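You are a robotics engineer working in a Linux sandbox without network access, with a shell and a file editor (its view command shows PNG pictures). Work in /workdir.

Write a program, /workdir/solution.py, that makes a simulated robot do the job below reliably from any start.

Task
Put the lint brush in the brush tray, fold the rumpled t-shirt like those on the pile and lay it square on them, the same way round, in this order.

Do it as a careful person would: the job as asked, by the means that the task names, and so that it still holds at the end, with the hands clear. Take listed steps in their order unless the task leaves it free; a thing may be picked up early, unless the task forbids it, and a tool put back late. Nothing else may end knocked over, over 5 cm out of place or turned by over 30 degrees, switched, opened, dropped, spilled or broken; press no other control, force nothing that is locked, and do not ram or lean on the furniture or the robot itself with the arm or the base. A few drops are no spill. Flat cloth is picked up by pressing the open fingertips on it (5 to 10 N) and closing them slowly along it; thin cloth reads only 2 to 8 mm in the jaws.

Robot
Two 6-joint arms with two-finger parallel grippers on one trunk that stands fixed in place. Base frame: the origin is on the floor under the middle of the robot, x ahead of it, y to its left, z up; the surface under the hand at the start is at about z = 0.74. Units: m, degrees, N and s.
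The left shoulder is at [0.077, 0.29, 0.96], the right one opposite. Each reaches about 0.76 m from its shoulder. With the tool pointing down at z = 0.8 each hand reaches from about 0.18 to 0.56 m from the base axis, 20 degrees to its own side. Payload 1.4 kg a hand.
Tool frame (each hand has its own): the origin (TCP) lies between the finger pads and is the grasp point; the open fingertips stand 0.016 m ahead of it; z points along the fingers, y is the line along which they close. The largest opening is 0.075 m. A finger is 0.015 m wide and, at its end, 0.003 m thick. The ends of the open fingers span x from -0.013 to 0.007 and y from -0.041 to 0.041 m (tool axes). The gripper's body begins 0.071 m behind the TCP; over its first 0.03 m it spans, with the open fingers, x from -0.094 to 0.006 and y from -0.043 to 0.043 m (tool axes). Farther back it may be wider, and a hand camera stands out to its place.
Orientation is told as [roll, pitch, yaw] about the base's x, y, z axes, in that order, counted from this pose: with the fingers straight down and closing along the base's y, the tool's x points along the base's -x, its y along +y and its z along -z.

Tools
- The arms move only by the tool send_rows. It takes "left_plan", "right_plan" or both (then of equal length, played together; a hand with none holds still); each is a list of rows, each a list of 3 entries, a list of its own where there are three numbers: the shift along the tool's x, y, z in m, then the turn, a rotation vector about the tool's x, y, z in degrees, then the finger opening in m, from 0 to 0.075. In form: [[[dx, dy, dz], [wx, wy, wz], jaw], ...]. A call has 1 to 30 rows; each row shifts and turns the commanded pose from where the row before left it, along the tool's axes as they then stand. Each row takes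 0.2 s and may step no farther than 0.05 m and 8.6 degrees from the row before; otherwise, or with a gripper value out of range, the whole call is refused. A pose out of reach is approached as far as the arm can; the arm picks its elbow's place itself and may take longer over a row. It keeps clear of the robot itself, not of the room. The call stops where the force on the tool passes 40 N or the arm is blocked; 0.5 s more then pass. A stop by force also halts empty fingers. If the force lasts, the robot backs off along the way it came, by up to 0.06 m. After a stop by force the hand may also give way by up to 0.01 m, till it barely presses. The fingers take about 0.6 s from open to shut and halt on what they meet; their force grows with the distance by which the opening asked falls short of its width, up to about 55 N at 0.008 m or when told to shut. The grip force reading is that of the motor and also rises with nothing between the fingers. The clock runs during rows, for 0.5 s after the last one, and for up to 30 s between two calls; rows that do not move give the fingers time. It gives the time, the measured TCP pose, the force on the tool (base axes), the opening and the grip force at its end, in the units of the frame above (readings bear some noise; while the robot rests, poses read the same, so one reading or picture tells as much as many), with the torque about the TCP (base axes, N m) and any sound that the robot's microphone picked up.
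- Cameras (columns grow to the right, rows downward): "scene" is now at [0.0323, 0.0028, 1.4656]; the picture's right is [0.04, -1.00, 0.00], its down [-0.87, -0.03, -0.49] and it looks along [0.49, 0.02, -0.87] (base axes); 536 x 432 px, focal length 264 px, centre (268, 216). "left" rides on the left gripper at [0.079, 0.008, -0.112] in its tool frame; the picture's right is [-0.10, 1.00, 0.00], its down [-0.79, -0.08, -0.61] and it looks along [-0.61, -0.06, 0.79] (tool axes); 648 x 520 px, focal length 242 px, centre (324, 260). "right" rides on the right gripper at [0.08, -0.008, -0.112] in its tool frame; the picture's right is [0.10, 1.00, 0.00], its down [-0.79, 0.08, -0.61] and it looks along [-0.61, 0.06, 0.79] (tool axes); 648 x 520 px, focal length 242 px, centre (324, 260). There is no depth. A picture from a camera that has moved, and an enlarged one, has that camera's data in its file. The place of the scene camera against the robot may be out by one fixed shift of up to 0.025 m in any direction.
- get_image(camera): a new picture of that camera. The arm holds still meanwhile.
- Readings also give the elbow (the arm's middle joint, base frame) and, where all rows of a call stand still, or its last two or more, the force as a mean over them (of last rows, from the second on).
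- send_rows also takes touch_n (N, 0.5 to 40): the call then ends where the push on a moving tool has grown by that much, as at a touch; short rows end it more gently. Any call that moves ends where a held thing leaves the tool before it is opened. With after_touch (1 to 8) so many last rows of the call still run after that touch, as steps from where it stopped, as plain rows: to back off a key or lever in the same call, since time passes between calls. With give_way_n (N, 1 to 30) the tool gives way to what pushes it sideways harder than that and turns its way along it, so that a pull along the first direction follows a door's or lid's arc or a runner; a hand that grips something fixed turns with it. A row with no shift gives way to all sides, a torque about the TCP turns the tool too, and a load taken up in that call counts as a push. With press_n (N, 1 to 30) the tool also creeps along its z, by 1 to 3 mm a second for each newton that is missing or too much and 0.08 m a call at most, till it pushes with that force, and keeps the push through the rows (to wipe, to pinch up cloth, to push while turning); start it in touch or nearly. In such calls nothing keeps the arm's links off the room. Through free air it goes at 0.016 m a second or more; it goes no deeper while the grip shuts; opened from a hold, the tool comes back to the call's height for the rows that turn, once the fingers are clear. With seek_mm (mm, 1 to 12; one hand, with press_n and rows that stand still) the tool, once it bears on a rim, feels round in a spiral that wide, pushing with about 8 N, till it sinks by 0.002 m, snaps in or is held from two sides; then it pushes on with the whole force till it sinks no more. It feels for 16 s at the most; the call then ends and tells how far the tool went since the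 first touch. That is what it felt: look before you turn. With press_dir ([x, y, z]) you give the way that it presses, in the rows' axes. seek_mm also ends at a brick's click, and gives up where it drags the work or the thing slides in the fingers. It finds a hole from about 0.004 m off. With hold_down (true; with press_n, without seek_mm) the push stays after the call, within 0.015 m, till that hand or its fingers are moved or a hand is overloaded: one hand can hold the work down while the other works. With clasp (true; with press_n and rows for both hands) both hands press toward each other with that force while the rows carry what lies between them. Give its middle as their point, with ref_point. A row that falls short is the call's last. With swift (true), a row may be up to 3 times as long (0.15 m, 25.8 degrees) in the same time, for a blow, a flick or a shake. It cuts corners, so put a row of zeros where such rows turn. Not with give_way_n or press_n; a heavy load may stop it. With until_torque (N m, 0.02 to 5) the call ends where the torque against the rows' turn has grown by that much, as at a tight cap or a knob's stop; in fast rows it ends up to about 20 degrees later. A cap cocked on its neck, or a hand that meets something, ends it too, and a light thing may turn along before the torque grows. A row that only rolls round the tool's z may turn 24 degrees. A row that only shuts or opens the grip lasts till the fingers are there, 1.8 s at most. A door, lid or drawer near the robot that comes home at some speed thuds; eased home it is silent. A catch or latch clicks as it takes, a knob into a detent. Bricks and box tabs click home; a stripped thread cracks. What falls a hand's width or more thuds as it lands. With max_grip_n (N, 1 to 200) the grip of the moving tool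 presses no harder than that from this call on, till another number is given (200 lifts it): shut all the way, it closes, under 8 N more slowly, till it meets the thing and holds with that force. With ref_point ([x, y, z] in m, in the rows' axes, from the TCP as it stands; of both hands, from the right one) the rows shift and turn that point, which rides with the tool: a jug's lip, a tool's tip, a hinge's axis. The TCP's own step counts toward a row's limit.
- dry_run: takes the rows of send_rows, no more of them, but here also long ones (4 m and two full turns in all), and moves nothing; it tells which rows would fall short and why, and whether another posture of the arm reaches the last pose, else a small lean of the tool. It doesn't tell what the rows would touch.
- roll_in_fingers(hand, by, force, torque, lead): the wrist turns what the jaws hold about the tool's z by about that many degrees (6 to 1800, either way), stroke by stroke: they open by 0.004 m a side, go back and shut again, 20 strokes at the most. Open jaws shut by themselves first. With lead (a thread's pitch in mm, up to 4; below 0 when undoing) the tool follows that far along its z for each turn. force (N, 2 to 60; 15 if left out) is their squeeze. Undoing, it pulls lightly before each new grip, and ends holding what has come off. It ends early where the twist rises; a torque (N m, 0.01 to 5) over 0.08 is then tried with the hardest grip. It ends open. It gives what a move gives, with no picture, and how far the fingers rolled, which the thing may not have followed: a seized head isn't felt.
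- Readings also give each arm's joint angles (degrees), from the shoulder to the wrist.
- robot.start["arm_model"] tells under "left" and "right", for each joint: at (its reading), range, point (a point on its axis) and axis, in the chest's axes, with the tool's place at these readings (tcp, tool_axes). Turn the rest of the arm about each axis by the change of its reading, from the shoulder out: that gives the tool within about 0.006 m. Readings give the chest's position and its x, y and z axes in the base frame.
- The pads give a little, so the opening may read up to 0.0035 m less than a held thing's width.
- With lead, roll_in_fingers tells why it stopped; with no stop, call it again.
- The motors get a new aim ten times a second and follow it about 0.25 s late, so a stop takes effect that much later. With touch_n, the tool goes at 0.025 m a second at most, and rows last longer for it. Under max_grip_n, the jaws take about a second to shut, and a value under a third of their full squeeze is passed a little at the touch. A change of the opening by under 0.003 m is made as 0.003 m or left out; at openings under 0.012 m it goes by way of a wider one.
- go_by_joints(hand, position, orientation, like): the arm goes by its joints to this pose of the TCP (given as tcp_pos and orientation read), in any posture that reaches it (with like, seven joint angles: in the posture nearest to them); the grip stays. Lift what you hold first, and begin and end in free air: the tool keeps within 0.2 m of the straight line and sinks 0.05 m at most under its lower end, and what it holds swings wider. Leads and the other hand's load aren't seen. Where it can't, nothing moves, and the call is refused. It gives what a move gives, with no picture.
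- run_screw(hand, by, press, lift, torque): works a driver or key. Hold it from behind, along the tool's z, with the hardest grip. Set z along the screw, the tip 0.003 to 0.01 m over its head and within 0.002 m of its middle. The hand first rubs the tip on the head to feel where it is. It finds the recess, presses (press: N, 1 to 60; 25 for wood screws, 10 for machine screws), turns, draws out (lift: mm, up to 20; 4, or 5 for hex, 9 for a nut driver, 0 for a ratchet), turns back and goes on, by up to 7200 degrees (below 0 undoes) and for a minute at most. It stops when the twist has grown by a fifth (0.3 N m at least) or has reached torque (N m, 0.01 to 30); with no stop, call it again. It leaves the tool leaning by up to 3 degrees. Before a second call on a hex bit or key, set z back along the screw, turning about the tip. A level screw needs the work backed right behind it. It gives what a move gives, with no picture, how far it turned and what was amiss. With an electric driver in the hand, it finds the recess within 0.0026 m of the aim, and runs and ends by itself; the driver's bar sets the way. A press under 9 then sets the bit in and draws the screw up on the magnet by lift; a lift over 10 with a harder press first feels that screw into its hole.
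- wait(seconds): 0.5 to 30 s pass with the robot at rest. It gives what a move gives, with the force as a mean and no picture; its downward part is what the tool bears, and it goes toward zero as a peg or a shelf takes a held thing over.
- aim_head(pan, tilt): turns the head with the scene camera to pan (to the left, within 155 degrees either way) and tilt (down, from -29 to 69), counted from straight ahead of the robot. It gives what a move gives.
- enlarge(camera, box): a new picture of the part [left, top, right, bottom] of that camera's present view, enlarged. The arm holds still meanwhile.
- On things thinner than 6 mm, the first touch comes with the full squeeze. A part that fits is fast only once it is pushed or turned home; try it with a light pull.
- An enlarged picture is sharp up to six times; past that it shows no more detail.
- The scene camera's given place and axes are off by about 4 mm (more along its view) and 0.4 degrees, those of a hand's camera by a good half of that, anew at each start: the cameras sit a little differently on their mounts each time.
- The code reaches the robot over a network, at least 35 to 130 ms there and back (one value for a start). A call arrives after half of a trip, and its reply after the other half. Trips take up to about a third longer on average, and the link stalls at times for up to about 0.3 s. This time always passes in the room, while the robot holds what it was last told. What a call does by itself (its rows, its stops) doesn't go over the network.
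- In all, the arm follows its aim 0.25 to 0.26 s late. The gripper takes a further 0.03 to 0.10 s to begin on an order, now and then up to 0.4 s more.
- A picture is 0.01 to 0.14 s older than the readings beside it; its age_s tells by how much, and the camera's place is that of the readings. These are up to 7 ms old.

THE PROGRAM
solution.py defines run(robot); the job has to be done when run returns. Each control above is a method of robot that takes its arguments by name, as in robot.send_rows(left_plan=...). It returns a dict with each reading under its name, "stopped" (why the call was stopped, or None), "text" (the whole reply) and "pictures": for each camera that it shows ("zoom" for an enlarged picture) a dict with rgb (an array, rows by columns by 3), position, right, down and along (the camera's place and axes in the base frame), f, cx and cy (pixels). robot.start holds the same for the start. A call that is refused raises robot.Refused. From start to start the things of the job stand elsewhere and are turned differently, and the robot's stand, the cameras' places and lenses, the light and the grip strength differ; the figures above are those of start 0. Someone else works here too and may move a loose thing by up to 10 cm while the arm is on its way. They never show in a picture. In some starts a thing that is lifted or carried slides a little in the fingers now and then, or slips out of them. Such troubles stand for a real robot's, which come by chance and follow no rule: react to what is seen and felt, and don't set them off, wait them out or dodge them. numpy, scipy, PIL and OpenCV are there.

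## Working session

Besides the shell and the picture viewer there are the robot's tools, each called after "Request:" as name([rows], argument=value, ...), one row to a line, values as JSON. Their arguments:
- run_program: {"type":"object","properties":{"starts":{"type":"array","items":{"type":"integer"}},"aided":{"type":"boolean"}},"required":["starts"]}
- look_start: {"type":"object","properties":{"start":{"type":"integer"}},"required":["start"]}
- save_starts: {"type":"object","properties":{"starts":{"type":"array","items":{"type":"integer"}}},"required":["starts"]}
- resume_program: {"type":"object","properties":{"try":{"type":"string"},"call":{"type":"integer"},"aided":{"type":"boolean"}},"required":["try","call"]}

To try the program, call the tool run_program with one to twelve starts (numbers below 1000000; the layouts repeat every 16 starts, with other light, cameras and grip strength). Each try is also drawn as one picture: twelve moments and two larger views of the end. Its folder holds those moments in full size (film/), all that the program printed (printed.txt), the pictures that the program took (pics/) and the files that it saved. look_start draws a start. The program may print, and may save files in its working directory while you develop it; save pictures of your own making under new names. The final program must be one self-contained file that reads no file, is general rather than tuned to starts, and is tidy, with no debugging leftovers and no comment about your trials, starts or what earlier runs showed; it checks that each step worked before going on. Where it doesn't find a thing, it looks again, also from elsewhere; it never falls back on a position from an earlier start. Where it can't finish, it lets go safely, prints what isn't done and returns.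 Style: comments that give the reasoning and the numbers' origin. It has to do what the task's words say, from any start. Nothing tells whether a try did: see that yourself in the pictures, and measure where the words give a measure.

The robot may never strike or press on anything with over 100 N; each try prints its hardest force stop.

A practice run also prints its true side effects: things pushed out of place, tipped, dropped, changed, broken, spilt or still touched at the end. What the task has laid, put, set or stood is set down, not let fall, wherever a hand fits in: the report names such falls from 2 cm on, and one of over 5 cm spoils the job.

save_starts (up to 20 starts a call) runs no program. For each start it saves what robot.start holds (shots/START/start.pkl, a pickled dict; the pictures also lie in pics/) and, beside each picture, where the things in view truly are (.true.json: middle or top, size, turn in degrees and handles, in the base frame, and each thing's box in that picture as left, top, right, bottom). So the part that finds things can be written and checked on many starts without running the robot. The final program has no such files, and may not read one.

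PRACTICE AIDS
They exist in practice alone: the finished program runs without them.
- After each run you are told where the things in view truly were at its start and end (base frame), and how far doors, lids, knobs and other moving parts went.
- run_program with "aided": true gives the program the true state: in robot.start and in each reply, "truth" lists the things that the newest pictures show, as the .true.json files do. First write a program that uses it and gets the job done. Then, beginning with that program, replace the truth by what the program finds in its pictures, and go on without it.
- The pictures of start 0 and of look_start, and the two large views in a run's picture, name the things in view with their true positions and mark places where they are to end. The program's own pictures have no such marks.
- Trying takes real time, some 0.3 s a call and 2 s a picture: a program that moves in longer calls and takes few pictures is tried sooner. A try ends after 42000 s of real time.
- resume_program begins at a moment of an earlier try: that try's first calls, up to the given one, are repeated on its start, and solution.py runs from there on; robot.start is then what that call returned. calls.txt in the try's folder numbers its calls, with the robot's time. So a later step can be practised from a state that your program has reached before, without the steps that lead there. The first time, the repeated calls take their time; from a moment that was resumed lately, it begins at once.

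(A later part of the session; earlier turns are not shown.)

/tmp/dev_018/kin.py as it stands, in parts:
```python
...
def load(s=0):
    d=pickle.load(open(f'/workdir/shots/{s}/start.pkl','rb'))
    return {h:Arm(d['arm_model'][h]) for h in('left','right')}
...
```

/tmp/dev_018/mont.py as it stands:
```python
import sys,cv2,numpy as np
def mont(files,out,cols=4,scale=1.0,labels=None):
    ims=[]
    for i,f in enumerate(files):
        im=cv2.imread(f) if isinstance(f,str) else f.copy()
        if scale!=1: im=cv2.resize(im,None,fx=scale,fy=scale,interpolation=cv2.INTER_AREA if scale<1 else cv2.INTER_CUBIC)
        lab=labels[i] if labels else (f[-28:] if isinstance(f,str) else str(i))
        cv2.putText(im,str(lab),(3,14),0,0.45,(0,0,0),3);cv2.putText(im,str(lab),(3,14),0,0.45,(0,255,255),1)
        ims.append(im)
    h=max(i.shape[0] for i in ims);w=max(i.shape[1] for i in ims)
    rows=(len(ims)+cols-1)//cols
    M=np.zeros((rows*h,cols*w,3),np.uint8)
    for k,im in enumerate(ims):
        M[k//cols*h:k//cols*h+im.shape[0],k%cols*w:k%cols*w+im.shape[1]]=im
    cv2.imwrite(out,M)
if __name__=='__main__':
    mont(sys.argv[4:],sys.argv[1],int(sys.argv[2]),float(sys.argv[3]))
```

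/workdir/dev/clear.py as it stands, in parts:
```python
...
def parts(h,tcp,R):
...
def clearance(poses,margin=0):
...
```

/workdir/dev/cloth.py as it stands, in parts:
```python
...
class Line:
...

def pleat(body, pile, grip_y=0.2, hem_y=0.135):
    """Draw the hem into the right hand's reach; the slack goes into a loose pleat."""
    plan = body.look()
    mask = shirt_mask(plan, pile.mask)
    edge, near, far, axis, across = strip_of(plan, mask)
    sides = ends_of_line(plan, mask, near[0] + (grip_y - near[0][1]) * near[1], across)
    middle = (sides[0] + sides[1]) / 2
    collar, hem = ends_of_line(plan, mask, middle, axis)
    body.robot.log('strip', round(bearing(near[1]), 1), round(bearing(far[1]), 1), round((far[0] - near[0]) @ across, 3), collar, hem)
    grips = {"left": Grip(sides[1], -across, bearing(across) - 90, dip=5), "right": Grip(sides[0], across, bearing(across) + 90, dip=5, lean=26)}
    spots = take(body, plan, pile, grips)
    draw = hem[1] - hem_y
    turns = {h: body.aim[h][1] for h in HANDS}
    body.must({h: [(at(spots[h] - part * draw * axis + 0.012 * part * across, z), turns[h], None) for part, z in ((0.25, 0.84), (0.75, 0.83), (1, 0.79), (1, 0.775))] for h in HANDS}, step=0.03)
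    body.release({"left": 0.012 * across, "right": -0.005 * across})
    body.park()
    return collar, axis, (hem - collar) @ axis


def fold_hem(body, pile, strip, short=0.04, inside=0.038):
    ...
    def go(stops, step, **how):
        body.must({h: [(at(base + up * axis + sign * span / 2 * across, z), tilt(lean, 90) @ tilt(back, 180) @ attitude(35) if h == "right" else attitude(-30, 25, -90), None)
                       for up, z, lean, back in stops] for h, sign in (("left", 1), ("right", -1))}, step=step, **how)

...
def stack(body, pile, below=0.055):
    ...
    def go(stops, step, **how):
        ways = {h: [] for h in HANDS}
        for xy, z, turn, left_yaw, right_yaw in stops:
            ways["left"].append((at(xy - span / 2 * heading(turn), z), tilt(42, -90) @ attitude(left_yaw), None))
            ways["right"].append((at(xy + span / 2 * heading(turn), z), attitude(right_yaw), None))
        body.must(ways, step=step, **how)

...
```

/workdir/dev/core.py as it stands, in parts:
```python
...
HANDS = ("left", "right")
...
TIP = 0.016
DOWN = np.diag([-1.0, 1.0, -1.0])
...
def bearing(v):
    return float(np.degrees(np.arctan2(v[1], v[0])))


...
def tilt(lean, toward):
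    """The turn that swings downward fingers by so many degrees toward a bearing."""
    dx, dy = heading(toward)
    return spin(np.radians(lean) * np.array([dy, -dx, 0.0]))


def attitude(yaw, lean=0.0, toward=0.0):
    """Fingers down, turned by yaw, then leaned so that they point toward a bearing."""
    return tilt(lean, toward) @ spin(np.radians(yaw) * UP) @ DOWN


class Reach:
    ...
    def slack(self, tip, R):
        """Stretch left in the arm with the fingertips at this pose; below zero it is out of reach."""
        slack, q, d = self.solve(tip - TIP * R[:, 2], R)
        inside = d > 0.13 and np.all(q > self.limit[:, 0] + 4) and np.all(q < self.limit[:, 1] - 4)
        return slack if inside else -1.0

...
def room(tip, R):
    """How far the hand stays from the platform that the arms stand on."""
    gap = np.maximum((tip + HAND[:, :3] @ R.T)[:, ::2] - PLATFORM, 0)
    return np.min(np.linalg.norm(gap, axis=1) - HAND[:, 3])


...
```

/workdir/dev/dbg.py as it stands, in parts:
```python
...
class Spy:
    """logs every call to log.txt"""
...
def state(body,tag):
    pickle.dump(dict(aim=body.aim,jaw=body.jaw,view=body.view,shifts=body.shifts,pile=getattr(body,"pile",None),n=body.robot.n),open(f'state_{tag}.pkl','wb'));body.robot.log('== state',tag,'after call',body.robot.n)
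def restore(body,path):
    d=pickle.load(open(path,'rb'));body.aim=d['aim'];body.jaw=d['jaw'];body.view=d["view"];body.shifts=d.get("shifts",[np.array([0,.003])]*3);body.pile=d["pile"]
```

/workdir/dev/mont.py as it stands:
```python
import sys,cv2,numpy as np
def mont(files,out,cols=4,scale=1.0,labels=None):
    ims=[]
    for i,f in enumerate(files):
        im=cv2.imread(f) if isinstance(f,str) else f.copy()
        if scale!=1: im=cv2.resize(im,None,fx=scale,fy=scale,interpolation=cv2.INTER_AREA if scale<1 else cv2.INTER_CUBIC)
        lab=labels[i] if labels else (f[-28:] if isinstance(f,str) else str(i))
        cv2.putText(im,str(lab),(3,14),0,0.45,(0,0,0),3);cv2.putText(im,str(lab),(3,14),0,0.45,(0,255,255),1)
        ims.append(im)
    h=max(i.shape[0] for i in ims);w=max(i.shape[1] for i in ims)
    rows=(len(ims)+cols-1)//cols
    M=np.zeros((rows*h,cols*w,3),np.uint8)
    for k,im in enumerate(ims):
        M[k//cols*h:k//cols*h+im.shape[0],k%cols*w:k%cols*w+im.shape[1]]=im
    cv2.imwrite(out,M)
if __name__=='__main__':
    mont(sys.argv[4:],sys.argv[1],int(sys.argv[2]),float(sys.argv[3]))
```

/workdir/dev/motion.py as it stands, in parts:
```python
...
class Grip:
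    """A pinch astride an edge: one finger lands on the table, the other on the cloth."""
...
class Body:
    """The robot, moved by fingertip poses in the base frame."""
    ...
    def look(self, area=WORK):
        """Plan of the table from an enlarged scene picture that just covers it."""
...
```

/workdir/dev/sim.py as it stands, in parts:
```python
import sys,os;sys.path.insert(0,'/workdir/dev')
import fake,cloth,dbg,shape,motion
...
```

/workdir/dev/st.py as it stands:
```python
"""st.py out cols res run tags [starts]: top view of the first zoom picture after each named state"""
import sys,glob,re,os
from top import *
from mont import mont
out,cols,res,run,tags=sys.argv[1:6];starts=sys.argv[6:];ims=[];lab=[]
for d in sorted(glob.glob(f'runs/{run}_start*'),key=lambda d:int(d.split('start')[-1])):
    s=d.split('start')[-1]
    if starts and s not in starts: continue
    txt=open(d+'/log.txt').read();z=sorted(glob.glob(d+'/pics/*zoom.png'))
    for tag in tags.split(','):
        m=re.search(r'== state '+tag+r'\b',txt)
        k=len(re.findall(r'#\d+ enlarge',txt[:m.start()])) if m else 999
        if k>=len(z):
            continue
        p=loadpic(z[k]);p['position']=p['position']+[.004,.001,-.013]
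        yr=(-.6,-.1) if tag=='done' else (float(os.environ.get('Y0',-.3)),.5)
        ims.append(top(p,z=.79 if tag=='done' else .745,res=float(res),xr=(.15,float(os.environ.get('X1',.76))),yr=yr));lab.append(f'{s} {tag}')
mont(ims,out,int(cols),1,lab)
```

View /workdir/start0/pics/000_scene.png

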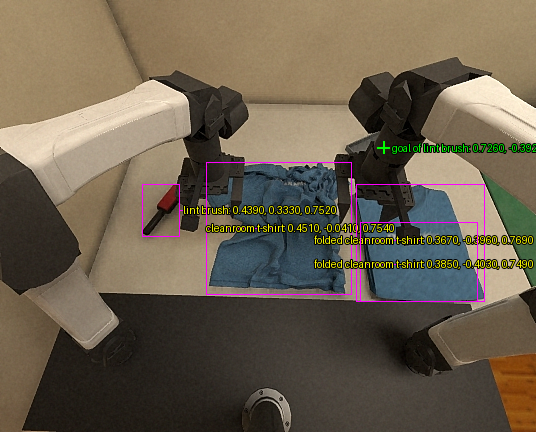

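```bash
cd /workdir; Y0=-.62 python3 dev/st.py view/a.png 3 0.002 020 brush,hang,down,up,flat,strip 4; grep -n "== state" runs/020_start4/log.txt; grep -n "shirt" runs/020_start4/log.txt | tail -5 | cut -c1-900
```

```text
48:== state brush after call 21
115:== state down after call 47
193:== state up after call 74
257:== state flat after call 95
296:== state strip after call 108
348:== state packet after call 131
244:      shirt [[0.555, 0.427, 1.29], [0.516, 0.423, 0.921], [0.5, -0.095, 0.797], [0.564, -0.128, 1.159]] neck [0.536, -0.236, 1.14] open 0.12 top 1.336 {}
259:      shirt [[0.292, 0.432, 0.75], [0.568, 0.429, 0.742], [0.693, -0.095, 0.741], [0.394, -0.108, 0.749]] neck [0.349, -0.226, 0.742] open 0.76 top 0.773 {}
298:      shirt [[0.291, 0.432, 0.75], [0.448, 0.43, 0.757], [0.349, -0.092, 0.766], [0.41, -0.102, 0.746]] neck [0.368, -0.221, 0.742] open 0.55 top 0.776 {}
338:      shirt [[0.339, 0.219, 0.748], [0.496, 0.224, 0.76], [0.43, -0.157, 0.786], [0.5, -0.191, 0.782]] neck [0.525, -0.065, 0.789] open 0.33 top 0.862 {}
350:      shirt [[0.33, 0.251, 0.749], [0.488, 0.28, 0.753], [0.431, 0.069, 0.787], [0.524, -0.02, 0.786]] neck [0.537, 0.157, 0.763] open 0.31 top 0.796 {}
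```

View /workdir/view/a.png

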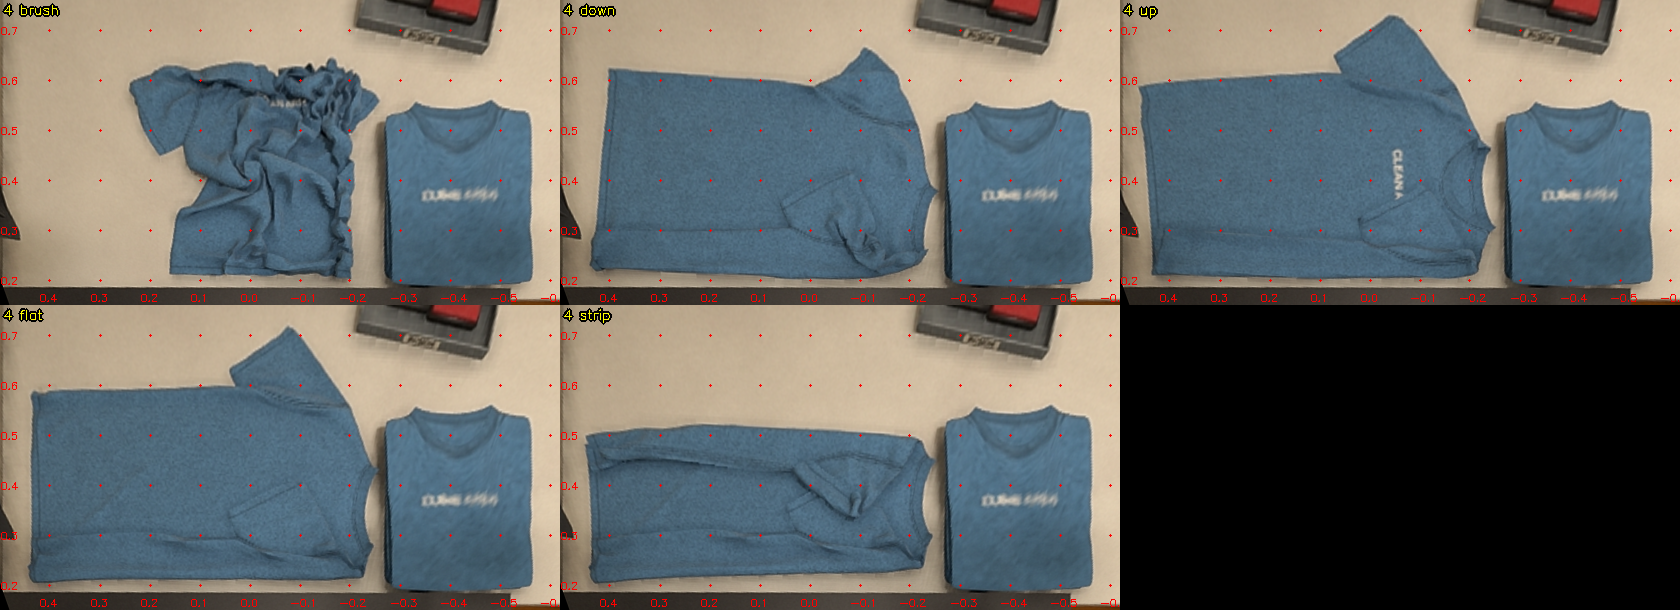

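```bash
cd /workdir; python3 - <<'E'
import re
s=open('dev/cloth.py').read()
s=s.replace('''def pleat(body, pile, grip_y=0.2, hem_y=0.135):''','''def pleat(body, pile, grip_y=0.19, hem_y=0.135):''')
s=s.replace('''"right": Grip(sides[0], across, bearing(across) + 90, dip=5, lean=26)}''','''"right": Grip(sides[0] - 0.02 * near[1], across, bearing(across) + 90, dip=5, lean=26)}''')
open('dev/cloth.py','w').write(s)
E
python3 dev/sim.py | sed -n '/pleat/,/stack/p'
cat > solution.py <<'E'
import sys;sys.path.insert(0,'/workdir/dev')
from cloth import *
import dbg,traceback
def run(robot):
    robot=dbg.Spy(robot);b=Body(robot);dbg.restore(b,'/workdir/runs/020_start4/state_strip.pkl');pile=b.pile
    try:
        s=pleat(b,pile);dbg.state(b,'pleat');print(s)
        fold_hem(b,pile,s);dbg.state(b,'packet')
        stack(b,pile,below=.052);dbg.state(b,'done')
    except Exception as e: print(repr(e),traceback.format_exc().split('\n')[-6:-3]);return
    b.look();b.look((.16,.62,-.6,-.2))
E
```

```text
-- pleat from call 51
CLOSE call 51 0.012 right platform 24 [[0.49, 0.19, 0.8], [0.22, 0.16, 0.8]]
CLOSE call 52 0.005 right platform 0 [[0.49, 0.19, 0.78], [0.22, 0.15, 0.78]]
CLOSE call 53 0.005 right platform 0 [[0.49, 0.19, 0.77], [0.22, 0.15, 0.77]]
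CLOSE call 54 0.005 right platform 0 [[0.49, 0.19, 0.76], [0.22, 0.15, 0.75]]
CLOSE call 55 0.005 right platform 0 [[0.49, 0.19, 0.79], [0.22, 0.15, 0.79]]
CLOSE call 57 0.014 right platform 3 [[0.5, -0.1, 0.79], [0.23, -0.13, 0.79]]
-- hem from call 59
CLOSE call 65 -0.0 Lcam-Rrail2 12 [[0.47, 0.12, 0.8], [0.27, 0.11, 0.82]]
CLOSE call 66 -0.001 Lcam-Rrail2 0 [[0.47, 0.12, 0.78], [0.27, 0.11, 0.82]]
CLOSE call 67 0.0 Lcam-Rrail2 0 [[0.47, 0.12, 0.77], [0.27, 0.11, 0.82]]
CLOSE call 68 0.004 Lcam-Rrail2 6 [[0.47, 0.12, 0.75], [0.27, 0.11, 0.82]]
CLOSE call 69 -0.001 Lcam-Rrail2 0 [[0.47, 0.12, 0.79], [0.27, 0.11, 0.82]]
CLOSE call 71 0.011 Lcam-Rrail2 14 [[0.45, -0.14, 0.78], [0.26, -0.15, 0.78]]
CLOSE call 72 0.011 Lcam-Rrail2 2 [[0.45, -0.15, 0.78], [0.26, -0.16, 0.78]]
-- stack from call 74
```

Request:
resume_program(try="020_start4", call=108, aided=true)

```text
start 4: the program ran to its end; ended at 206 s after 2 calls; force stops 0; side effects: none; picture: runs/025_start4/film.png
truly, at the start (base frame, m): lint brush middle [0.328, 0.245, 0.752], turned -20.0 degrees; cleanroom t-shirt middle [0.451, -0.041, 0.754], its own corners (two of the hem, then the upper outer ends) [[0.212, 0.164, 0.742], [0.201, -0.19, 0.764], [0.577, -0.237, 0.743], [0.594, 0.231, 0.747]], the middle of its top edge [0.597, -0.049, 0.77], 44% lying open; folded cleanroom t-shirt middle [0.367, -0.396, 0.769], turned -89.0 degrees; folded cleanroom t-shirt middle [0.385, -0.403, 0.749], turned -91.0 degrees
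truly, at the end (base frame, m): lint brush middle [0.744, -0.353, 0.756], turned -102.0 degrees; brush tray top [0.733, -0.345, 0.744], turned -102.0 degrees; cleanroom t-shirt middle [0.361, 0.078, 0.747], its own corners (two of the hem, then the upper outer ends) [[0.291, 0.432, 0.75], [0.448, 0.43, 0.757], [0.349, -0.092, 0.766], [0.41, -0.102, 0.746]], the middle of its top edge [0.368, -0.221, 0.742], 55% lying open
Trouble('stopped in row 23 (left hand): the arm was blocked (arm near the other arm); the commanded pose is now the measured one') ['    self.must(ways)', '    ~~~~~~~~~^^^^^^', '  File "/workdir/dev/motion.py", line 89, in must']
```

```bash
cd /workdir; cat runs/025_start4/log.txt | cut -c1-300; cat dev/clear.py | head -3; ls runs/025_start4 runs/025_start4/film
```

```text
#1 enlarge {'camera': 'scene', 'box': [95, 133, 479, 320]} t=None real=1
      shirt [[0.291, 0.432, 0.75], [0.448, 0.43, 0.757], [0.349, -0.092, 0.766], [0.41, -0.102, 0.746]] neck [0.368, -0.221, 0.742] open 0.55 top 0.776 {}
      things [('lint brush', [0.744, -0.353, 0.756], -102.0, 0, [0.185, 0.048, 0.025]), ('brush tray', [0.733, -0.345, 0.744], -102.0, None, [0.25, 0.1]), ('folded cle', [0.367, -0.396, 0.769], -89.0, 0, [0.286, 0.372, 0.02]), ('folded cle', [0.385, -0.403, 0.749], -91.0, 0, [0.286, 0.372, 0.02])]
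strip 91.8 88.5 0.29 [ 0.37098153 -0.22268266] [0.36941886 0.43831549]
#2 send_rows {'left_plan': 25, 'right_plan': 25} t=205.8 real=5 STOP stopped in row 23 (left hand): the arm was blocked (arm near the other arm); the commanded pose is now the measured one !!left hand out of reach, approached as far as the arm can: row 23 (row 23: the arm would meet the other arm; s
      l [0.4937, 0.2068, 0.8874] [-3.6, -1.2, -80.0] F [7.0, -1.0, 1.0] w 0.0519 g 0.0
      r [0.254, 0.0979, 0.8801] [-3.2, -25.8, 76.4] F [1.7, 4.3, -0.4] w 0.0522 g 0.1
"""capsule model of the arms: clearance between them, to the wall, platform and table"""
import pickle,numpy as np
from core import *
runs/025_start4:
calls.txt
film
film.png
log.txt
pics
printed.txt
solution.py

runs/025_start4/film:
00_197s.png
01_197s.png
02_197s.png
03_197s.png
04_197s.png
05_197s.png
06_206s.png
07_206s.png
08_206s.png
09_206s.png
10_206s.png
11_206s.png
```

View /workdir/runs/025_start4/film.png

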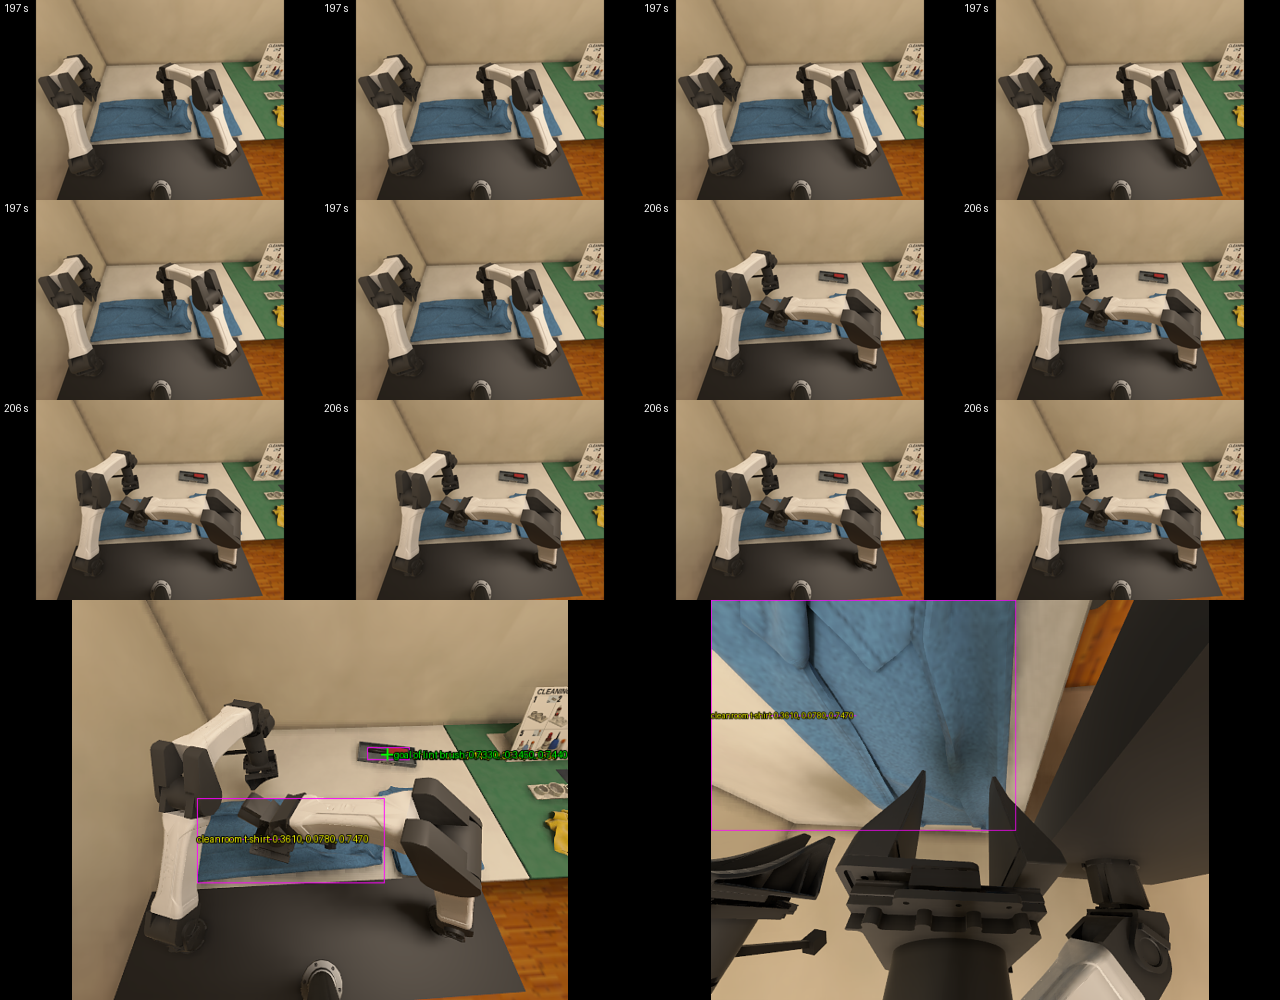

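```bash
cd /workdir; grep -o "!!.*" runs/025_start4/log.txt; cat runs/025_start4/calls.txt | tail -3; cd dev; python3 - <<'E'
from clear import *
def P(p,o): return np.array(p),Rotation.from_euler('xyz',o,degrees=True).as_matrix()@DOWN
poses={'left':P([0.4937, 0.2068, 0.8874],[-3.6, -1.2, -80.0]),'right':P([0.254, 0.0979, 0.8801],[-3.2, -25.8, 76.4])}
PP={h:parts(h,*poses[h]) for h in HANDS};out=[]
for k,(a,ra) in PP['left'].items():
    for m,(b,rb) in PP['right'].items(): out.append((round(np.linalg.norm(a[:,None]-b,axis=2).min()-ra-rb,3),f'L{k}-R{m}'))
print(sorted(out)[:8])
for h in HANDS:
    print(h,{k:(a[0].round(3).tolist(),a[-1].round(3).tolist()) for k,(a,r) in PP[h].items()})
E
grep -rh "other arm" ../runs/*/log.txt | cut -c1-330 | head -20
```

```text
!!left hand out of reach, approached as far as the arm can: row 23 (row 23: the arm would meet the other arm; short by 0.006 m and 3.0 degrees) !!right hand out of reach, approached as far as the arm can: row 23 (row 23: the arm would meet the other arm; short by 0.021 m and 4.0 degrees)
108 200.6 s send_rows
109 200.6 s enlarge
110 205.8 s send_rows
[(np.float64(0.097), 'Lupper-Rrail2'), (np.float64(0.103), 'Lupper-Rneck'), (np.float64(0.104), 'Lupper-Rhand'), (np.float64(0.104), 'Lupper-Rrail'), (np.float64(0.107), 'Lfore-Rneck'), (np.float64(0.111), 'Lfore-Rhand'), (np.float64(0.114), 'Lfore-Rrail2'), (np.float64(0.116), 'Lfore-Rfore')]
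left {'base': ([0.06, 0.3, 0.89], [0.079, 0.294, 0.96]), 'upper': ([0.079, 0.294, 0.96], [0.272, 0.238, 1.131]), 'fore': ([0.272, 0.238, 1.131], [0.514, 0.168, 1.128]), 'neck': ([0.514, 0.168, 1.128], [0.511, 0.169, 1.054]), 'hand': ([0.511, 0.169, 1.054], [0.507, 0.167, 0.993]), 'rail': ([0.482, 0.162, 0.98], [0.531, 0.171, 0.977]), 'rail2': ([0.512, 0.136, 0.975], [0.5, 0.2, 0.973]), 'cam': ([0.504, 0.191, 1.013], [0.487, 0.289, 1.0]), 'finger': ([0.505, 0.17, 0.958], [0.493, 0.207, 0.881])}
right {'base': ([0.06, -0.3, 0.89], [0.069, -0.282, 0.96]), 'upper': ([0.069, -0.282, 0.96], [0.12, -0.176, 1.196]), 'fore': ([0.12, -0.176, 1.196], [0.223, 0.039, 1.115]), 'neck': ([0.223, 0.039, 1.115], [0.237, 0.068, 1.049]), 'hand': ([0.237, 0.068, 1.049], [0.247, 0.093, 0.994]), 'rail': ([0.273, 0.093, 0.981], [0.225, 0.106, 0.979]), 'rail2': ([0.256, 0.128, 0.99], [0.243, 0.071, 0.962]), 'cam': ([0.239, 0.064, 1.001], [0.219, -0.019, 0.949]), 'finger': ([0.252, 0.104, 0.96], [0.255, 0.1, 0.875])}
#51 send_rows {'left_plan': 16, 'right_plan': 16} t=112.9 real=651 !!left hand out of reach, approached as far as the arm can: row 14 (row 14: the arm would meet the other arm; short by 0.025 m and 1.0 degrees) !!right hand out of reach, approached as far as the arm can: row 14 (row 14: the arm would meet the other arm; short by
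#52 send_rows {'left_plan': 5, 'right_plan': 5} t=113.7 real=651 !!right hand out of reach, approached as far as the arm can: row 1 (row 1: the arm would meet the other arm; short by 0.03 m and 2.0 degrees)
#54 send_rows {'left_plan': 3, 'right_plan': 3} t=118.0 real=654 STOP stopped in row 1 (left hand): the arm was blocked (forearm on the other arm); the commanded pose is now the measured one
#55 send_rows {'left_plan': 22, 'right_plan': 22} t=118.8 real=654 !!left hand out of reach, approached as far as the arm can: row 1 (row 1: the arm would meet the other arm; short by 0.011 m and 0.0 degrees) !!right hand out of reach, approached as far as the arm can: row 1 (row 1: the arm would meet the other arm; short by 0.0
#57 send_rows {'left_plan': 30, 'right_plan': 30} t=119.6 real=655 !!left hand out of reach, approached as far as the arm can: row 1 (row 1: the arm would meet the other arm; short by 0.022 m and 5.0 degrees)
#59 send_rows {'left_plan': 6} t=123.4 real=657 !!left hand out of reach, approached as far as the arm can: row 3 (row 3: the arm would meet the other arm; short by 0.007 m and 5.0 degrees)
#51 send_rows {'left_plan': 15, 'right_plan': 15} t=110.5 real=659 !!left hand out of reach, approached as far as the arm can: row 12 (row 12: the arm would meet the other arm; short by 0.027 m and 1.0 degrees) !!right hand out of reach, approached as far as the arm can: row 12 (row 12: the arm would meet the other arm; short by
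#52 send_rows {'left_plan': 5, 'right_plan': 5} t=111.3 real=660 !!left hand out of reach, approached as far as the arm can: row 1 (row 1: the arm would meet the other arm; short by 0.007 m and 1.0 degrees) !!right hand out of reach, approached as far as the arm can: row 1 (row 1: the arm would meet the other arm; short by 0.025
#55 send_rows {'left_plan': 21, 'right_plan': 21} t=116.7 real=666 !!left hand out of reach, approached as far as the arm can: row 1 (row 1: the arm would meet the other arm; short by 0.022 m and 5.0 degrees) !!right hand out of reach, approached as far as the arm can: row 1 (row 1: the arm would meet the other arm; short by 0.0
#58 send_rows {'left_plan': 5, 'right_plan': 5} t=119.0 real=668 !!left hand out of reach, approached as far as the arm can: row 3 (row 3: joint 4 at its end (1 is at the shoulder); short by 0.017 m and 0.0 degrees) !!right hand out of reach, approached as far as the arm can: row 3 (row 3: the arm would meet the other arm; short
#47 send_rows {'left_plan': 25, 'right_plan': 25} t=90.7 real=428 !!right hand out of reach, approached as far as the arm can: row 4 (row 4: the arm would meet the other arm; short by 0.018 m and 3.0 degrees)
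#51 send_rows {'left_plan': 16, 'right_plan': 16} t=111.5 real=654 !!left hand out of reach, approached as far as the arm can: row 14 (row 14: the arm would meet the other arm; short by 0.02 m and 1.0 degrees) !!right hand out of reach, approached as far as the arm can: row 14 (row 14: the arm would meet the other arm; short by 
#52 send_rows {'left_plan': 5, 'right_plan': 5} t=112.3 real=655 !!right hand out of reach, approached as far as the arm can: row 1 (row 1: the arm would meet the other arm; short by 0.027 m and 1.0 degrees)
#56 send_rows {'left_plan': 22, 'right_plan': 22} t=118.3 real=660 !!left hand out of reach, approached as far as the arm can: row 2 (row 2: the arm would meet the other arm; short by 0.018 m and 1.0 degrees)
#59 send_rows {'left_plan': 30, 'right_plan': 30} t=119.5 real=662 !!left hand out of reach, approached as far as the arm can: row 1 (row 1: the arm would meet the other arm; short by 0.011 m and 3.0 degrees)
#60 send_rows {'left_plan': 5, 'right_plan': 5} t=121.3 real=663 !!left hand out of reach, approached as far as the arm can: row 5 (row 5: the arm would meet the other arm; short by 0.038 m and 0.0 degrees) !!right hand out of reach, approached as far as the arm can: row 5 (row 5: the arm can't take that pose from this posture; 
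#61 send_rows {'left_plan': 6} t=122.0 real=663 !!left hand out of reach, approached as far as the arm can: row 1 (row 1: the arm would meet the other arm; short by 0.007 m and 7.0 degrees)
#62 send_rows {'left_plan': 14, 'right_plan': 14} t=122.9 real=664 !!right hand out of reach, approached as far as the arm can: row 1 (row 1: the arm would meet the other arm; short by 0.043 m and 4.0 degrees)
#53 send_rows {'left_plan': 16, 'right_plan': 16} t=119.8 real=785 !!left hand out of reach, approached as far as the arm can: row 14 (row 14: the arm would meet the other arm; short by 0.024 m and 1.0 degrees) !!right hand out of reach, approached as far as the arm can: row 14 (row 14: the arm would meet the other arm; short by
#54 send_rows {'left_plan': 5, 'right_plan': 5} t=120.6 real=785 !!right hand out of reach, approached as far as the arm can: row 1 (row 1: the arm would meet the other arm; short by 0.028 m and 1.0 degrees)
```

```bash
cd /workdir; cat > solution.py <<'E'
import sys;sys.path.insert(0,'/workdir/dev')
from cloth import *
import pickle,time,re
def run(robot):
    b=Body(robot);rng=np.random.default_rng(1);out=[];t0=time.time()
    def rand(h,box):
        while True:
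            p=rng.uniform(*np.array(box).T);R=tilt(rng.choice([0,rng.uniform(0,45)]),(-90 if h=='left' else 90)+rng.uniform(-90,90))@attitude(rng.uniform(-100,100))
            if b.reach[h].slack(p,R)>.02 and room(p,R)>.02: return p,R
    while time.time()-t0<600 and len(out)<1500:
        y=rng.uniform(-.4,.2);z=rng.choice([.78,rng.uniform(.78,1.1)])
        try:
            goal={}
            for h in HANDS:
                for k in range(300):
                    p=np.array([rng.uniform(.22,.56),y+rng.uniform(-.07,.07),z+rng.uniform(0,.04)]);R=tilt(rng.choice([0,rng.uniform(0,45)]),(-90 if h=='left' else 90)+rng.uniform(-60,60))@attitude(rng.uniform(-100,100))
                    if b.reach[h].slack(p,R)>.02 and room(p,R)>.02: goal[h]=p,R;break
            if len(goal)<2: continue
            tr={}
            for h,s in(('left',1),('right',-1)):
                p,R=goal[h];p0=p+[0,s*.17,0]
                if b.reach[h].slack(p0,R)<.01: break
                tr[h]=[(np.array([.36,s*.25,.95]),attitude(0)),(p0,R)]+[(p0+(p-p0)*t,R) for t in np.linspace(0,1,29)[1:]]
            if len(tr)<2: continue
            plans={}
            for h in HANDS:
                p,R=b.aim[h];rows=[]
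                for p2,R2 in tr[h]:
                    rows.append([(R.T@(p2-p-TIP*(R2[:,2]-R[:,2]))).tolist(),Rotation.from_matrix(R.T@R2).as_rotvec(degrees=True).tolist(),.05]);p,R=p2,R2
                plans[h+'_plan']=rows
            r=robot.dry_run(**plans);out.append((tr,r['text']))
            if len(out)<4: print(r['text'][:900])
        except robot.Refused as e: print(e)
    print(len(out),time.time()-t0);pickle.dump(out,open('probe.pkl','wb'))
E
```

```text
(no output)
```

Request:
run_program(starts=[0], aided=true)

```text
start 0: the program ran to its end; ended at 94 s after 1500 calls; force stops 0; side effects: none; picture: runs/026_start0/film.png
truly, at the start (base frame, m): lint brush middle [0.439, 0.333, 0.752], turned -24.0 degrees; brush tray top [0.726, -0.392, 0.744], turned -59.0 degrees; cleanroom t-shirt middle [0.451, -0.041, 0.754], its own corners (two of the hem, then the upper outer ends) [[0.212, 0.164, 0.742], [0.201, -0.19, 0.764], [0.577, -0.237, 0.743], [0.594, 0.231, 0.747]], the middle of its top edge [0.597, -0.049, 0.77], 44% lying open; folded cleanroom t-shirt middle [0.367, -0.396, 0.769], turned -89.0 degrees; folded cleanroom t-shirt middle [0.385, -0.403, 0.749], turned -91.0 degrees
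truly, at the end (base frame, m): lint brush middle [0.439, 0.333, 0.752], turned -24.0 degrees; brush tray top [0.726, -0.392, 0.744], turned -59.0 degrees; cleanroom t-shirt middle [0.451, -0.041, 0.754], its own corners (two of the hem, then the upper outer ends) [[0.212, 0.164, 0.742], [0.201, -0.19, 0.764], [0.577, -0.237, 0.743], [0.594, 0.231, 0.747]], the middle of its top edge [0.597, -0.049, 0.77], 44% lying open; folded cleanroom t-shirt middle [0.367, -0.396, 0.769], turned -89.0 degrees; folded cleanroom t-shirt middle [0.385, -0.403, 0.749], turned -91.0 degrees
every row is in reach
every row is in reach
every row is in reach
1500 278.1019060611725
```

```bash
cd /workdir/dev; cat > /tmp/an.py <<'E'
import sys;sys.path.insert(0,'/workdir/dev')
from clear import *
import re,collections
D=pickle.load(open('/workdir/runs/026_start0/probe.pkl','rb'))
c=collections.Counter();k=0
for tr,t in D:
    c[re.sub(r'[-\d.]+','#',t)[:150]]+=1
for a,b in c.most_common(12): print(b,repr(a))
for tr,t in D:
    if 'other arm' in t:
        print(t[:700]);k+=1
        if k>2: break
E
python3 /tmp/an.py
```

```text
1231 'every row is in reach'
140 'left hand would fall short: row # (row #: the arm would meet the other arm; short by # m and # degrees; another posture of the arm reaches the last po'
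59 'left hand would fall short: row # (row #: the arm would meet the other arm; short by # m and # degrees; no clear posture reaches the last pose from he'
35 'right hand would fall short: row # (row #: the arm would meet the other arm; short by # m and # degrees; another posture of the arm reaches the last p'
18 'right hand would fall short: row # (row #: the arm would meet the other arm; short by # m and # degrees; no clear posture reaches the last pose from h'
3 'left hand would fall short: row #, # (row #: the arm would meet the other arm; short by # m and # degrees; another posture of the arm reaches the last'
3 'left hand would fall short: row #, #, # (row #: the arm would meet the other arm; short by # m and # degrees; no clear posture reaches the last pose f'
2 'left hand would fall short: row #, #, # (row #: the arm would meet the other arm; short by # m and # degrees; another posture of the arm reaches the l'
2 'left hand would fall short: row #, # (row #: the arm would meet the other arm; short by # m and # degrees; no clear posture reaches the last pose from'
1 'left hand would fall short: row #, #, #, # (row #: the arm would meet the other arm; short by # m and # degrees; another posture of the arm reaches th'
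1 'right hand would fall short: row #, # (row #: the arm would meet the other arm; short by # m and # degrees; no clear posture reaches the last pose fro'
1 "right hand would fall short: row #, #, #, #, #, #, #, #, #, #, #, #, #, #, #, #, #, #, #, #, #, # (row #: the arm would meet the robot's body; short b"
left hand would fall short: row 26 (row 26: the arm would meet the other arm; short by 0.004 m and 0.0 degrees; another posture of the arm reaches the last pose)
left hand would fall short: row 30 (row 30: the arm would meet the other arm; short by 0.003 m and 0.0 degrees; no clear posture reaches the last pose from here; it does with the tool turned by [9.0, -12.0, 0.0] degrees about the base axes)
left hand would fall short: row 24 (row 24: the arm would meet the other arm; short by 0.004 m and 0.0 degrees; another posture of the arm reaches the last pose)
```

```bash
cd /workdir/dev; cat > /tmp/an.py <<'E'
import sys;sys.path.insert(0,'/workdir/dev')
from clear import *
import re,collections
D=pickle.load(open('/workdir/runs/026_start0/probe.pkl','rb'))
def cl(poses):
    PP={h:parts(h,poses[h][0]-TIP*poses[h][1][:,2],poses[h][1]) for h in HANDS};out=[]
    for k,(a,ra) in PP['left'].items():
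        for m,(b,rb) in PP['right'].items(): out.append((round(float(np.linalg.norm(a[:,None]-b,axis=2).min()-ra-rb),3),f'L{k}-R{m}'))
    return min(out)
bad=collections.defaultdict(list);ok=collections.defaultdict(list)
for tr,t in D:
    m=re.search(r'row (\d+): the arm would meet the other arm',t)
    if m:
        i=int(m.group(1))-1
        if i<3: continue
        c=cl({h:tr[h][i-1] for h in HANDS});bad[c[1]].append(c[0])
    elif t.startswith('every'):
        c=cl({h:tr[h][-1] for h in HANDS});ok[c[1]].append(c[0])
for k in sorted(bad,key=lambda k:-len(bad[k])): print(k,len(bad[k]),'refused at',np.percentile(bad[k],[0,25,50,75,100]).round(3),'ok min',sorted(ok[k])[:4])
E
python3 /tmp/an.py
```

```text
Lrail-Rrail 66 refused at [-0.017  0.006  0.016  0.034  0.063] ok min [-0.058, -0.057, -0.056, -0.056]
Lrail-Rrail2 37 refused at [-0.026  0.002  0.027  0.039  0.071] ok min [-0.03, -0.028, -0.027, -0.026]
Lrail-Rcam 29 refused at [-0.044 -0.005  0.016  0.029  0.065] ok min [-0.044, -0.04, -0.039, -0.038]
Lrail2-Rrail 25 refused at [-0.01   0.01   0.023  0.037  0.068] ok min [-0.048, -0.035, -0.034, -0.032]
Lcam-Rcam 24 refused at [-0.031 -0.023 -0.007  0.016  0.025] ok min [-0.032, -0.031, -0.03, -0.03]
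Lcam-Rrail 18 refused at [-0.027 -0.014  0.004  0.04   0.06 ] ok min [-0.044, -0.043, -0.043, -0.04]
Lcam-Rhand 14 refused at [-0.043 -0.014 -0.012 -0.005  0.047] ok min [-0.051, -0.049, -0.049, -0.048]
Lhand-Rcam 11 refused at [-0.045 -0.018 -0.012  0.004  0.018] ok min [-0.05, -0.049, -0.048, -0.047]
Lfore-Rfore 7 refused at [-0.03  -0.001  0.014  0.026  0.057] ok min [-0.084, -0.08, -0.079, -0.078]
Lcam-Rrail2 7 refused at [-0.008  0.01   0.037  0.049  0.063] ok min [-0.025, -0.023, -0.021, -0.02]
Lrail2-Rrail2 7 refused at [-0.012  0.018  0.029  0.039  0.071] ok min [-0.017, -0.012, -0.002, 0.008]
Lrail2-Rcam 5 refused at [-0.007 -0.006  0.013  0.043  0.055] ok min [-0.032, -0.031, -0.03, -0.025]
Lneck-Rcam 4 refused at [0.032 0.036 0.042 0.053 0.067] ok min [-0.037, -0.022, 0.002, 0.012]
Lcam-Rbase 2 refused at [0.007 0.009 0.01  0.012 0.014] ok min [0.002, 0.011, 0.014, 0.02]
Lfinger-Rfinger 2 refused at [-0.009 -0.006 -0.004 -0.001  0.001] ok min [-0.007, -0.005, -0.001, 0.0]
Lcam-Rneck 2 refused at [0.062 0.064 0.066 0.067 0.069] ok min [-0.028, -0.021, -0.016, -0.011]
Lcam-Rupper 2 refused at [-0.004 -0.002 -0.     0.001  0.003] ok min [-0.003, 0.006, 0.013, 0.019]
Lneck-Rupper 1 refused at [0.061 0.061 0.061 0.061 0.061] ok min [0.022, 0.03, 0.033, 0.052]
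Lrail2-Rfinger 1 refused at [0.024 0.024 0.024 0.024 0.024] ok min []
Lneck-Rrail 1 refused at [0.045 0.045 0.045 0.045 0.045] ok min [0.022, 0.052]
```

```bash
cd /workdir/dev; cat > /tmp/an.py <<'E'
import sys;sys.path.insert(0,'/workdir/dev')
from clear import *
import re,collections
D=pickle.load(open('/workdir/runs/026_start0/probe.pkl','rb'))
S0=pickle.load(open('/workdir/shots/0/start.pkl','rb'))
def pose(h):
    R=Rotation.from_euler('xyz',S0[h+'_orientation'],degrees=True).as_matrix()@DOWN
    return np.array(S0[h+'_tcp_pos'])+TIP*R[:,2],R
def cl(poses):
    PP={h:parts(h,poses[h][0]-TIP*poses[h][1][:,2],poses[h][1]) for h in HANDS};out=[]
    for k,(a,ra) in PP['left'].items():
        for m,(b,rb) in PP['right'].items(): out.append((round(float(np.linalg.norm(a[:,None]-b,axis=2).min()-ra-rb),3),f'L{k}-R{m}'))
    return min(out)
bad=collections.defaultdict(list);ok=collections.defaultdict(list)
for tr,t in D[:700]:
    for h in HANDS:
        o='left' if h=='right' else 'right'
        m=re.search(h+r' hand would fall short: [^(]*\(row (\d+): the arm would meet the other arm',t)
        if m:
            i=int(m.group(1))-1
            if i<3: continue
            c=cl({h:tr[h][i-1],o:pose(o)});bad[h+c[1]].append(c[0])
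        elif t.startswith('every'):
            c=cl({h:tr[h][-1],o:pose(o)});ok[h+c[1]].append(c[0])
for k in sorted(bad,key=lambda k:-len(bad[k])): print(k,len(bad[k]),'refused at',np.percentile(bad[k],[0,25,50,75,100]).round(3),'ok min',sorted(ok[k])[:4])
print(collections.Counter((('left hand' in t),('right hand' in t)) for _,t in D))
E
python3 /tmp/an.py
```

```text
leftLfore-Rrail 61 refused at [-0.023  0.072  0.144  0.191  0.318] ok min [-0.038, -0.032, -0.027, -0.026]
rightLrail-Rfore 16 refused at [-0.039  0.101  0.159  0.2    0.317] ok min [-0.071, -0.061, -0.058, -0.052]
leftLcam-Rfinger 11 refused at [0.041 0.069 0.128 0.2   0.312] ok min [-0.018, -0.016, 0.002, 0.006]
leftLrail-Rrail 11 refused at [-0.015  0.024  0.12   0.189  0.267] ok min [-0.039, -0.037, -0.034, -0.005]
leftLcam-Rrail 10 refused at [0.134 0.172 0.256 0.282 0.307] ok min [-0.023, 0.031, 0.04, 0.051]
rightLrail-Rcam 3 refused at [0.184 0.219 0.254 0.272 0.29 ] ok min [-0.006, 0.049, 0.053, 0.058]
rightLrail-Rneck 2 refused at [-0.026 -0.012  0.003  0.018  0.032] ok min [-0.048, -0.047, -0.043, 0.009]
leftLhand-Rfinger 2 refused at [-0.042 -0.037 -0.032 -0.027 -0.022] ok min [-0.039, -0.038, -0.032, -0.027]
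leftLrail2-Rrail 2 refused at [0.006 0.041 0.077 0.112 0.148] ok min [-0.019, 0.023, 0.03, 0.044]
leftLneck-Rrail 2 refused at [0.098 0.132 0.167 0.201 0.236] ok min [-0.057, -0.011, -0.008, -0.006]
leftLfore-Rfinger 2 refused at [0.048 0.05  0.053 0.056 0.058] ok min [-0.027, -0.024, -0.024, -0.021]
leftLfore-Rrail2 1 refused at [-0.009 -0.009 -0.009 -0.009 -0.009] ok min [-0.027, -0.005]
leftLneck-Rfinger 1 refused at [0.028 0.028 0.028 0.028 0.028] ok min [-0.04, -0.038, -0.036, -0.036]
rightLfinger-Rrail 1 refused at [0.205 0.205 0.205 0.205 0.205] ok min [0.005, 0.007, 0.016, 0.038]
leftLcam-Rbase 1 refused at [-0.002 -0.002 -0.002 -0.002 -0.002] ok min [0.012]
rightLfinger-Rrail2 1 refused at [0.1 0.1 0.1 0.1 0.1] ok min [0.106, 0.11, 0.259]
rightLcam-Rcam 1 refused at [0.242 0.242 0.242 0.242 0.242] ok min [-0.029, -0.013, -0.002, 0.015]
rightLfinger-Rneck 1 refused at [-0.015 -0.015 -0.015 -0.015 -0.015] ok min [-0.047, -0.038, -0.026, -0.026]
rightLrail-Rrail 1 refused at [0.26 0.26 0.26 0.26 0.26] ok min [-0.039, -0.014, -0.013, -0.003]
leftLrail-Rfinger 1 refused at [-0.026 -0.026 -0.026 -0.026 -0.026] ok min [-0.035, -0.002, -0.001, 0.023]
rightLrail-Rrail2 1 refused at [0.005 0.005 0.005 0.005 0.005] ok min [-0.023, -0.008, 0.029, 0.069]
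rightLcam-Rfore 1 refused at [0.123 0.123 0.123 0.123 0.123] ok min [-0.056, -0.056, -0.054, -0.051]
rightLfinger-Rhand 1 refused at [-0.02 -0.02 -0.02 -0.02 -0.02] ok min [-0.041, -0.027, -0.0]
leftLfinger-Rrail 1 refused at [0.034 0.034 0.034 0.034 0.034] ok min [0.074, 0.08, 0.095, 0.129]
leftLrail2-Rcam 1 refused at [0.066 0.066 0.066 0.066 0.066] ok min [0.091, 0.115, 0.139]
Counter({(False, False): 1231, (True, False): 204, (False, True): 57, (True, True): 8})
```

```bash
cd /workdir/dev; cat > /tmp/an.py <<'E'
import sys;sys.path.insert(0,'/workdir/dev')
from clear import *
import re,collections
D=pickle.load(open('/workdir/runs/026_start0/probe.pkl','rb'))
def cl(poses):
    PP={h:parts(h,poses[h][0]-TIP*poses[h][1][:,2],poses[h][1]) for h in HANDS};out=[]
    for k,(a,ra) in PP['left'].items():
        for m,(b,rb) in PP['right'].items(): out.append((round(float(np.linalg.norm(a[:,None]-b,axis=2).min()-ra-rb),3),f'L{k}-R{m}'))
    return min(out)
rows=[]
for n,(tr,t) in enumerate(D):
    c=cl({h:tr[h][-1] for h in HANDS});rows.append((c[0],t.startswith('every'),n,c[1]))
a=np.array([r[:3] for r in rows],float)
for lo in np.arange(-.09,.12,.015):
    m=(a[:,0]>=lo)&(a[:,0]<lo+.015);print(round(lo,3),m.sum(),round(a[m,1].mean(),2) if m.any() else '')
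k=0
for c,ok,n,nm in rows:
    if ok and c<-.04 and k<8:
        k+=1;tr=D[n][0];print(c,nm,[tr[h][-1][0].round(3) for h in HANDS])
E
python3 /tmp/an.py
```

```text
-0.09 21 0.43
-0.075 54 0.69
-0.06 111 0.61
-0.045 165 0.66
-0.03 187 0.72
-0.015 176 0.74
0.0 169 0.87
0.015 130 0.92
0.03 120 0.96
0.045 117 0.97
0.06 98 1.0
0.075 62 0.97
0.09 38 1.0
0.105 25 0.96
-0.048 Lfore-Rfore [array([0.328, 0.059, 0.796]), array([0.255, 0.072, 0.816])]
-0.061 Lhand-Rneck [array([ 0.363, -0.223,  0.91 ]), array([ 0.316, -0.193,  0.878])]
-0.062 Lfore-Rfore [array([ 0.369, -0.003,  0.787]), array([0.354, 0.054, 0.783])]
-0.046 Lrail-Rrail [array([ 0.413, -0.037,  0.85 ]), array([ 0.331, -0.051,  0.843])]
-0.056 Lrail-Rrail [array([ 0.348, -0.087,  0.79 ]), array([ 0.378, -0.108,  0.785])]
-0.041 Lhand-Rcam [array([0.326, 0.213, 0.84 ]), array([0.35 , 0.119, 0.849])]
-0.044 Lrail-Rhand [array([0.412, 0.011, 0.794]), array([0.363, 0.042, 0.788])]
-0.057 Lrail-Rrail [array([0.245, 0.181, 0.816]), array([0.245, 0.122, 0.811])]
```

```bash
cd /workdir; cat > solution.py <<'E'
import sys;sys.path.insert(0,'/workdir/dev')
from cloth import *
import dbg,traceback,clear
def run(robot):
    robot=dbg.Spy(robot);b=Body(robot);dbg.restore(b,'/workdir/runs/020_start4/state_strip.pkl');pile=b.pile
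    def cl(f):
        return clear.clearance({h:(f(h)[0]-TIP*f(h)[1][:,2],f(h)[1]) for h in HANDS})
    def arms(f):
        PP={h:clear.parts(h,f(h)[0]-TIP*f(h)[1][:,2],f(h)[1]) for h in HANDS}
        return min((round(float(np.linalg.norm(a[:,None]-c,axis=2).min()-ra-rb),3),k,m) for k,(a,ra) in PP['left'].items() for m,(c,rb) in PP['right'].items())
    for ly,lean,step in((.19,26,.01),(.19,26,.03),(.25,26,.01),(.19,36,.01),(.19,15,.01)):
        RL=attitude(-90);RR=attitude(90,lean,90)
        b.go({'left':(np.array([.49,ly,.82]),RL,.05),'right':(np.array([.3,-.05,.86]),RR,.05)})
        b.go({'right':(np.array([.225,0,.82]),RR,.05)})
        ok=b.go({'right':(np.array([.225,.27,.82]),RR,.05)},step=step)
        print(ly,lean,step,ok,b.now['stopped'],[v for k,v in b.now.items() if 'reach' in k],b.pose('right')[0].round(3),arms(b.pose))
        b.go({'right':(np.array([.26,-.02,.84]),RR,.05)})
E
```

```text
(no output)
```

Request:
resume_program(try="020_start4", call=108, aided=true)

```text
start 4: the program ran to its end; ended at 244 s after 20 calls; force stops 0; side effects: none; picture: runs/027_start4/film.png
truly, at the start (base frame, m): lint brush middle [0.328, 0.245, 0.752], turned -20.0 degrees; cleanroom t-shirt middle [0.451, -0.041, 0.754], its own corners (two of the hem, then the upper outer ends) [[0.212, 0.164, 0.742], [0.201, -0.19, 0.764], [0.577, -0.237, 0.743], [0.594, 0.231, 0.747]], the middle of its top edge [0.597, -0.049, 0.77], 44% lying open; folded cleanroom t-shirt middle [0.367, -0.396, 0.769], turned -89.0 degrees; folded cleanroom t-shirt middle [0.385, -0.403, 0.749], turned -91.0 degrees
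truly, at the end (base frame, m): lint brush middle [0.744, -0.353, 0.756], turned -102.0 degrees; brush tray top [0.733, -0.345, 0.744], turned -102.0 degrees; cleanroom t-shirt middle [0.361, 0.078, 0.747], its own corners (two of the hem, then the upper outer ends) [[0.291, 0.432, 0.75], [0.448, 0.43, 0.757], [0.349, -0.092, 0.766], [0.41, -0.102, 0.746]], the middle of its top edge [0.368, -0.221, 0.742], 55% lying open; folded cleanroom t-shirt middle [0.367, -0.396, 0.769], turned -89.0 degrees; folded cleanroom t-shirt middle [0.385, -0.403, 0.749], turned -91.0 degrees
0.19 26 0.01 False None ['row 18 (row 18: the arm would meet the other arm; short by 0.009 m and 0.0 degrees)'] [0.227 0.172 0.832] (0.055, 'upper', 'fore')
0.19 26 0.03 False None ['row 7 (row 7: the arm would meet the other arm; short by 0.03 m and 0.0 degrees)'] [0.224 0.181 0.82 ] (0.047, 'upper', 'fore')
0.25 26 0.01 False None ['row 24 (row 24: the arm would meet the other arm; short by 0.006 m and 0.0 degrees)'] [0.226 0.235 0.82 ] (0.016, 'upper', 'fore')
0.19 36 0.01 False None ['row 23 (row 23: the arm would meet the other arm; short by 0.004 m and 0.0 degrees)'] [0.226 0.226 0.819] (0.047, 'upper', 'neck')
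0.19 15 0.01 False None ['row 18 (row 18: the arm would meet the other arm; short by 0.01 m and 0.0 degrees)'] [0.225 0.169 0.82 ] (0.012, 'upper', 'fore')
```

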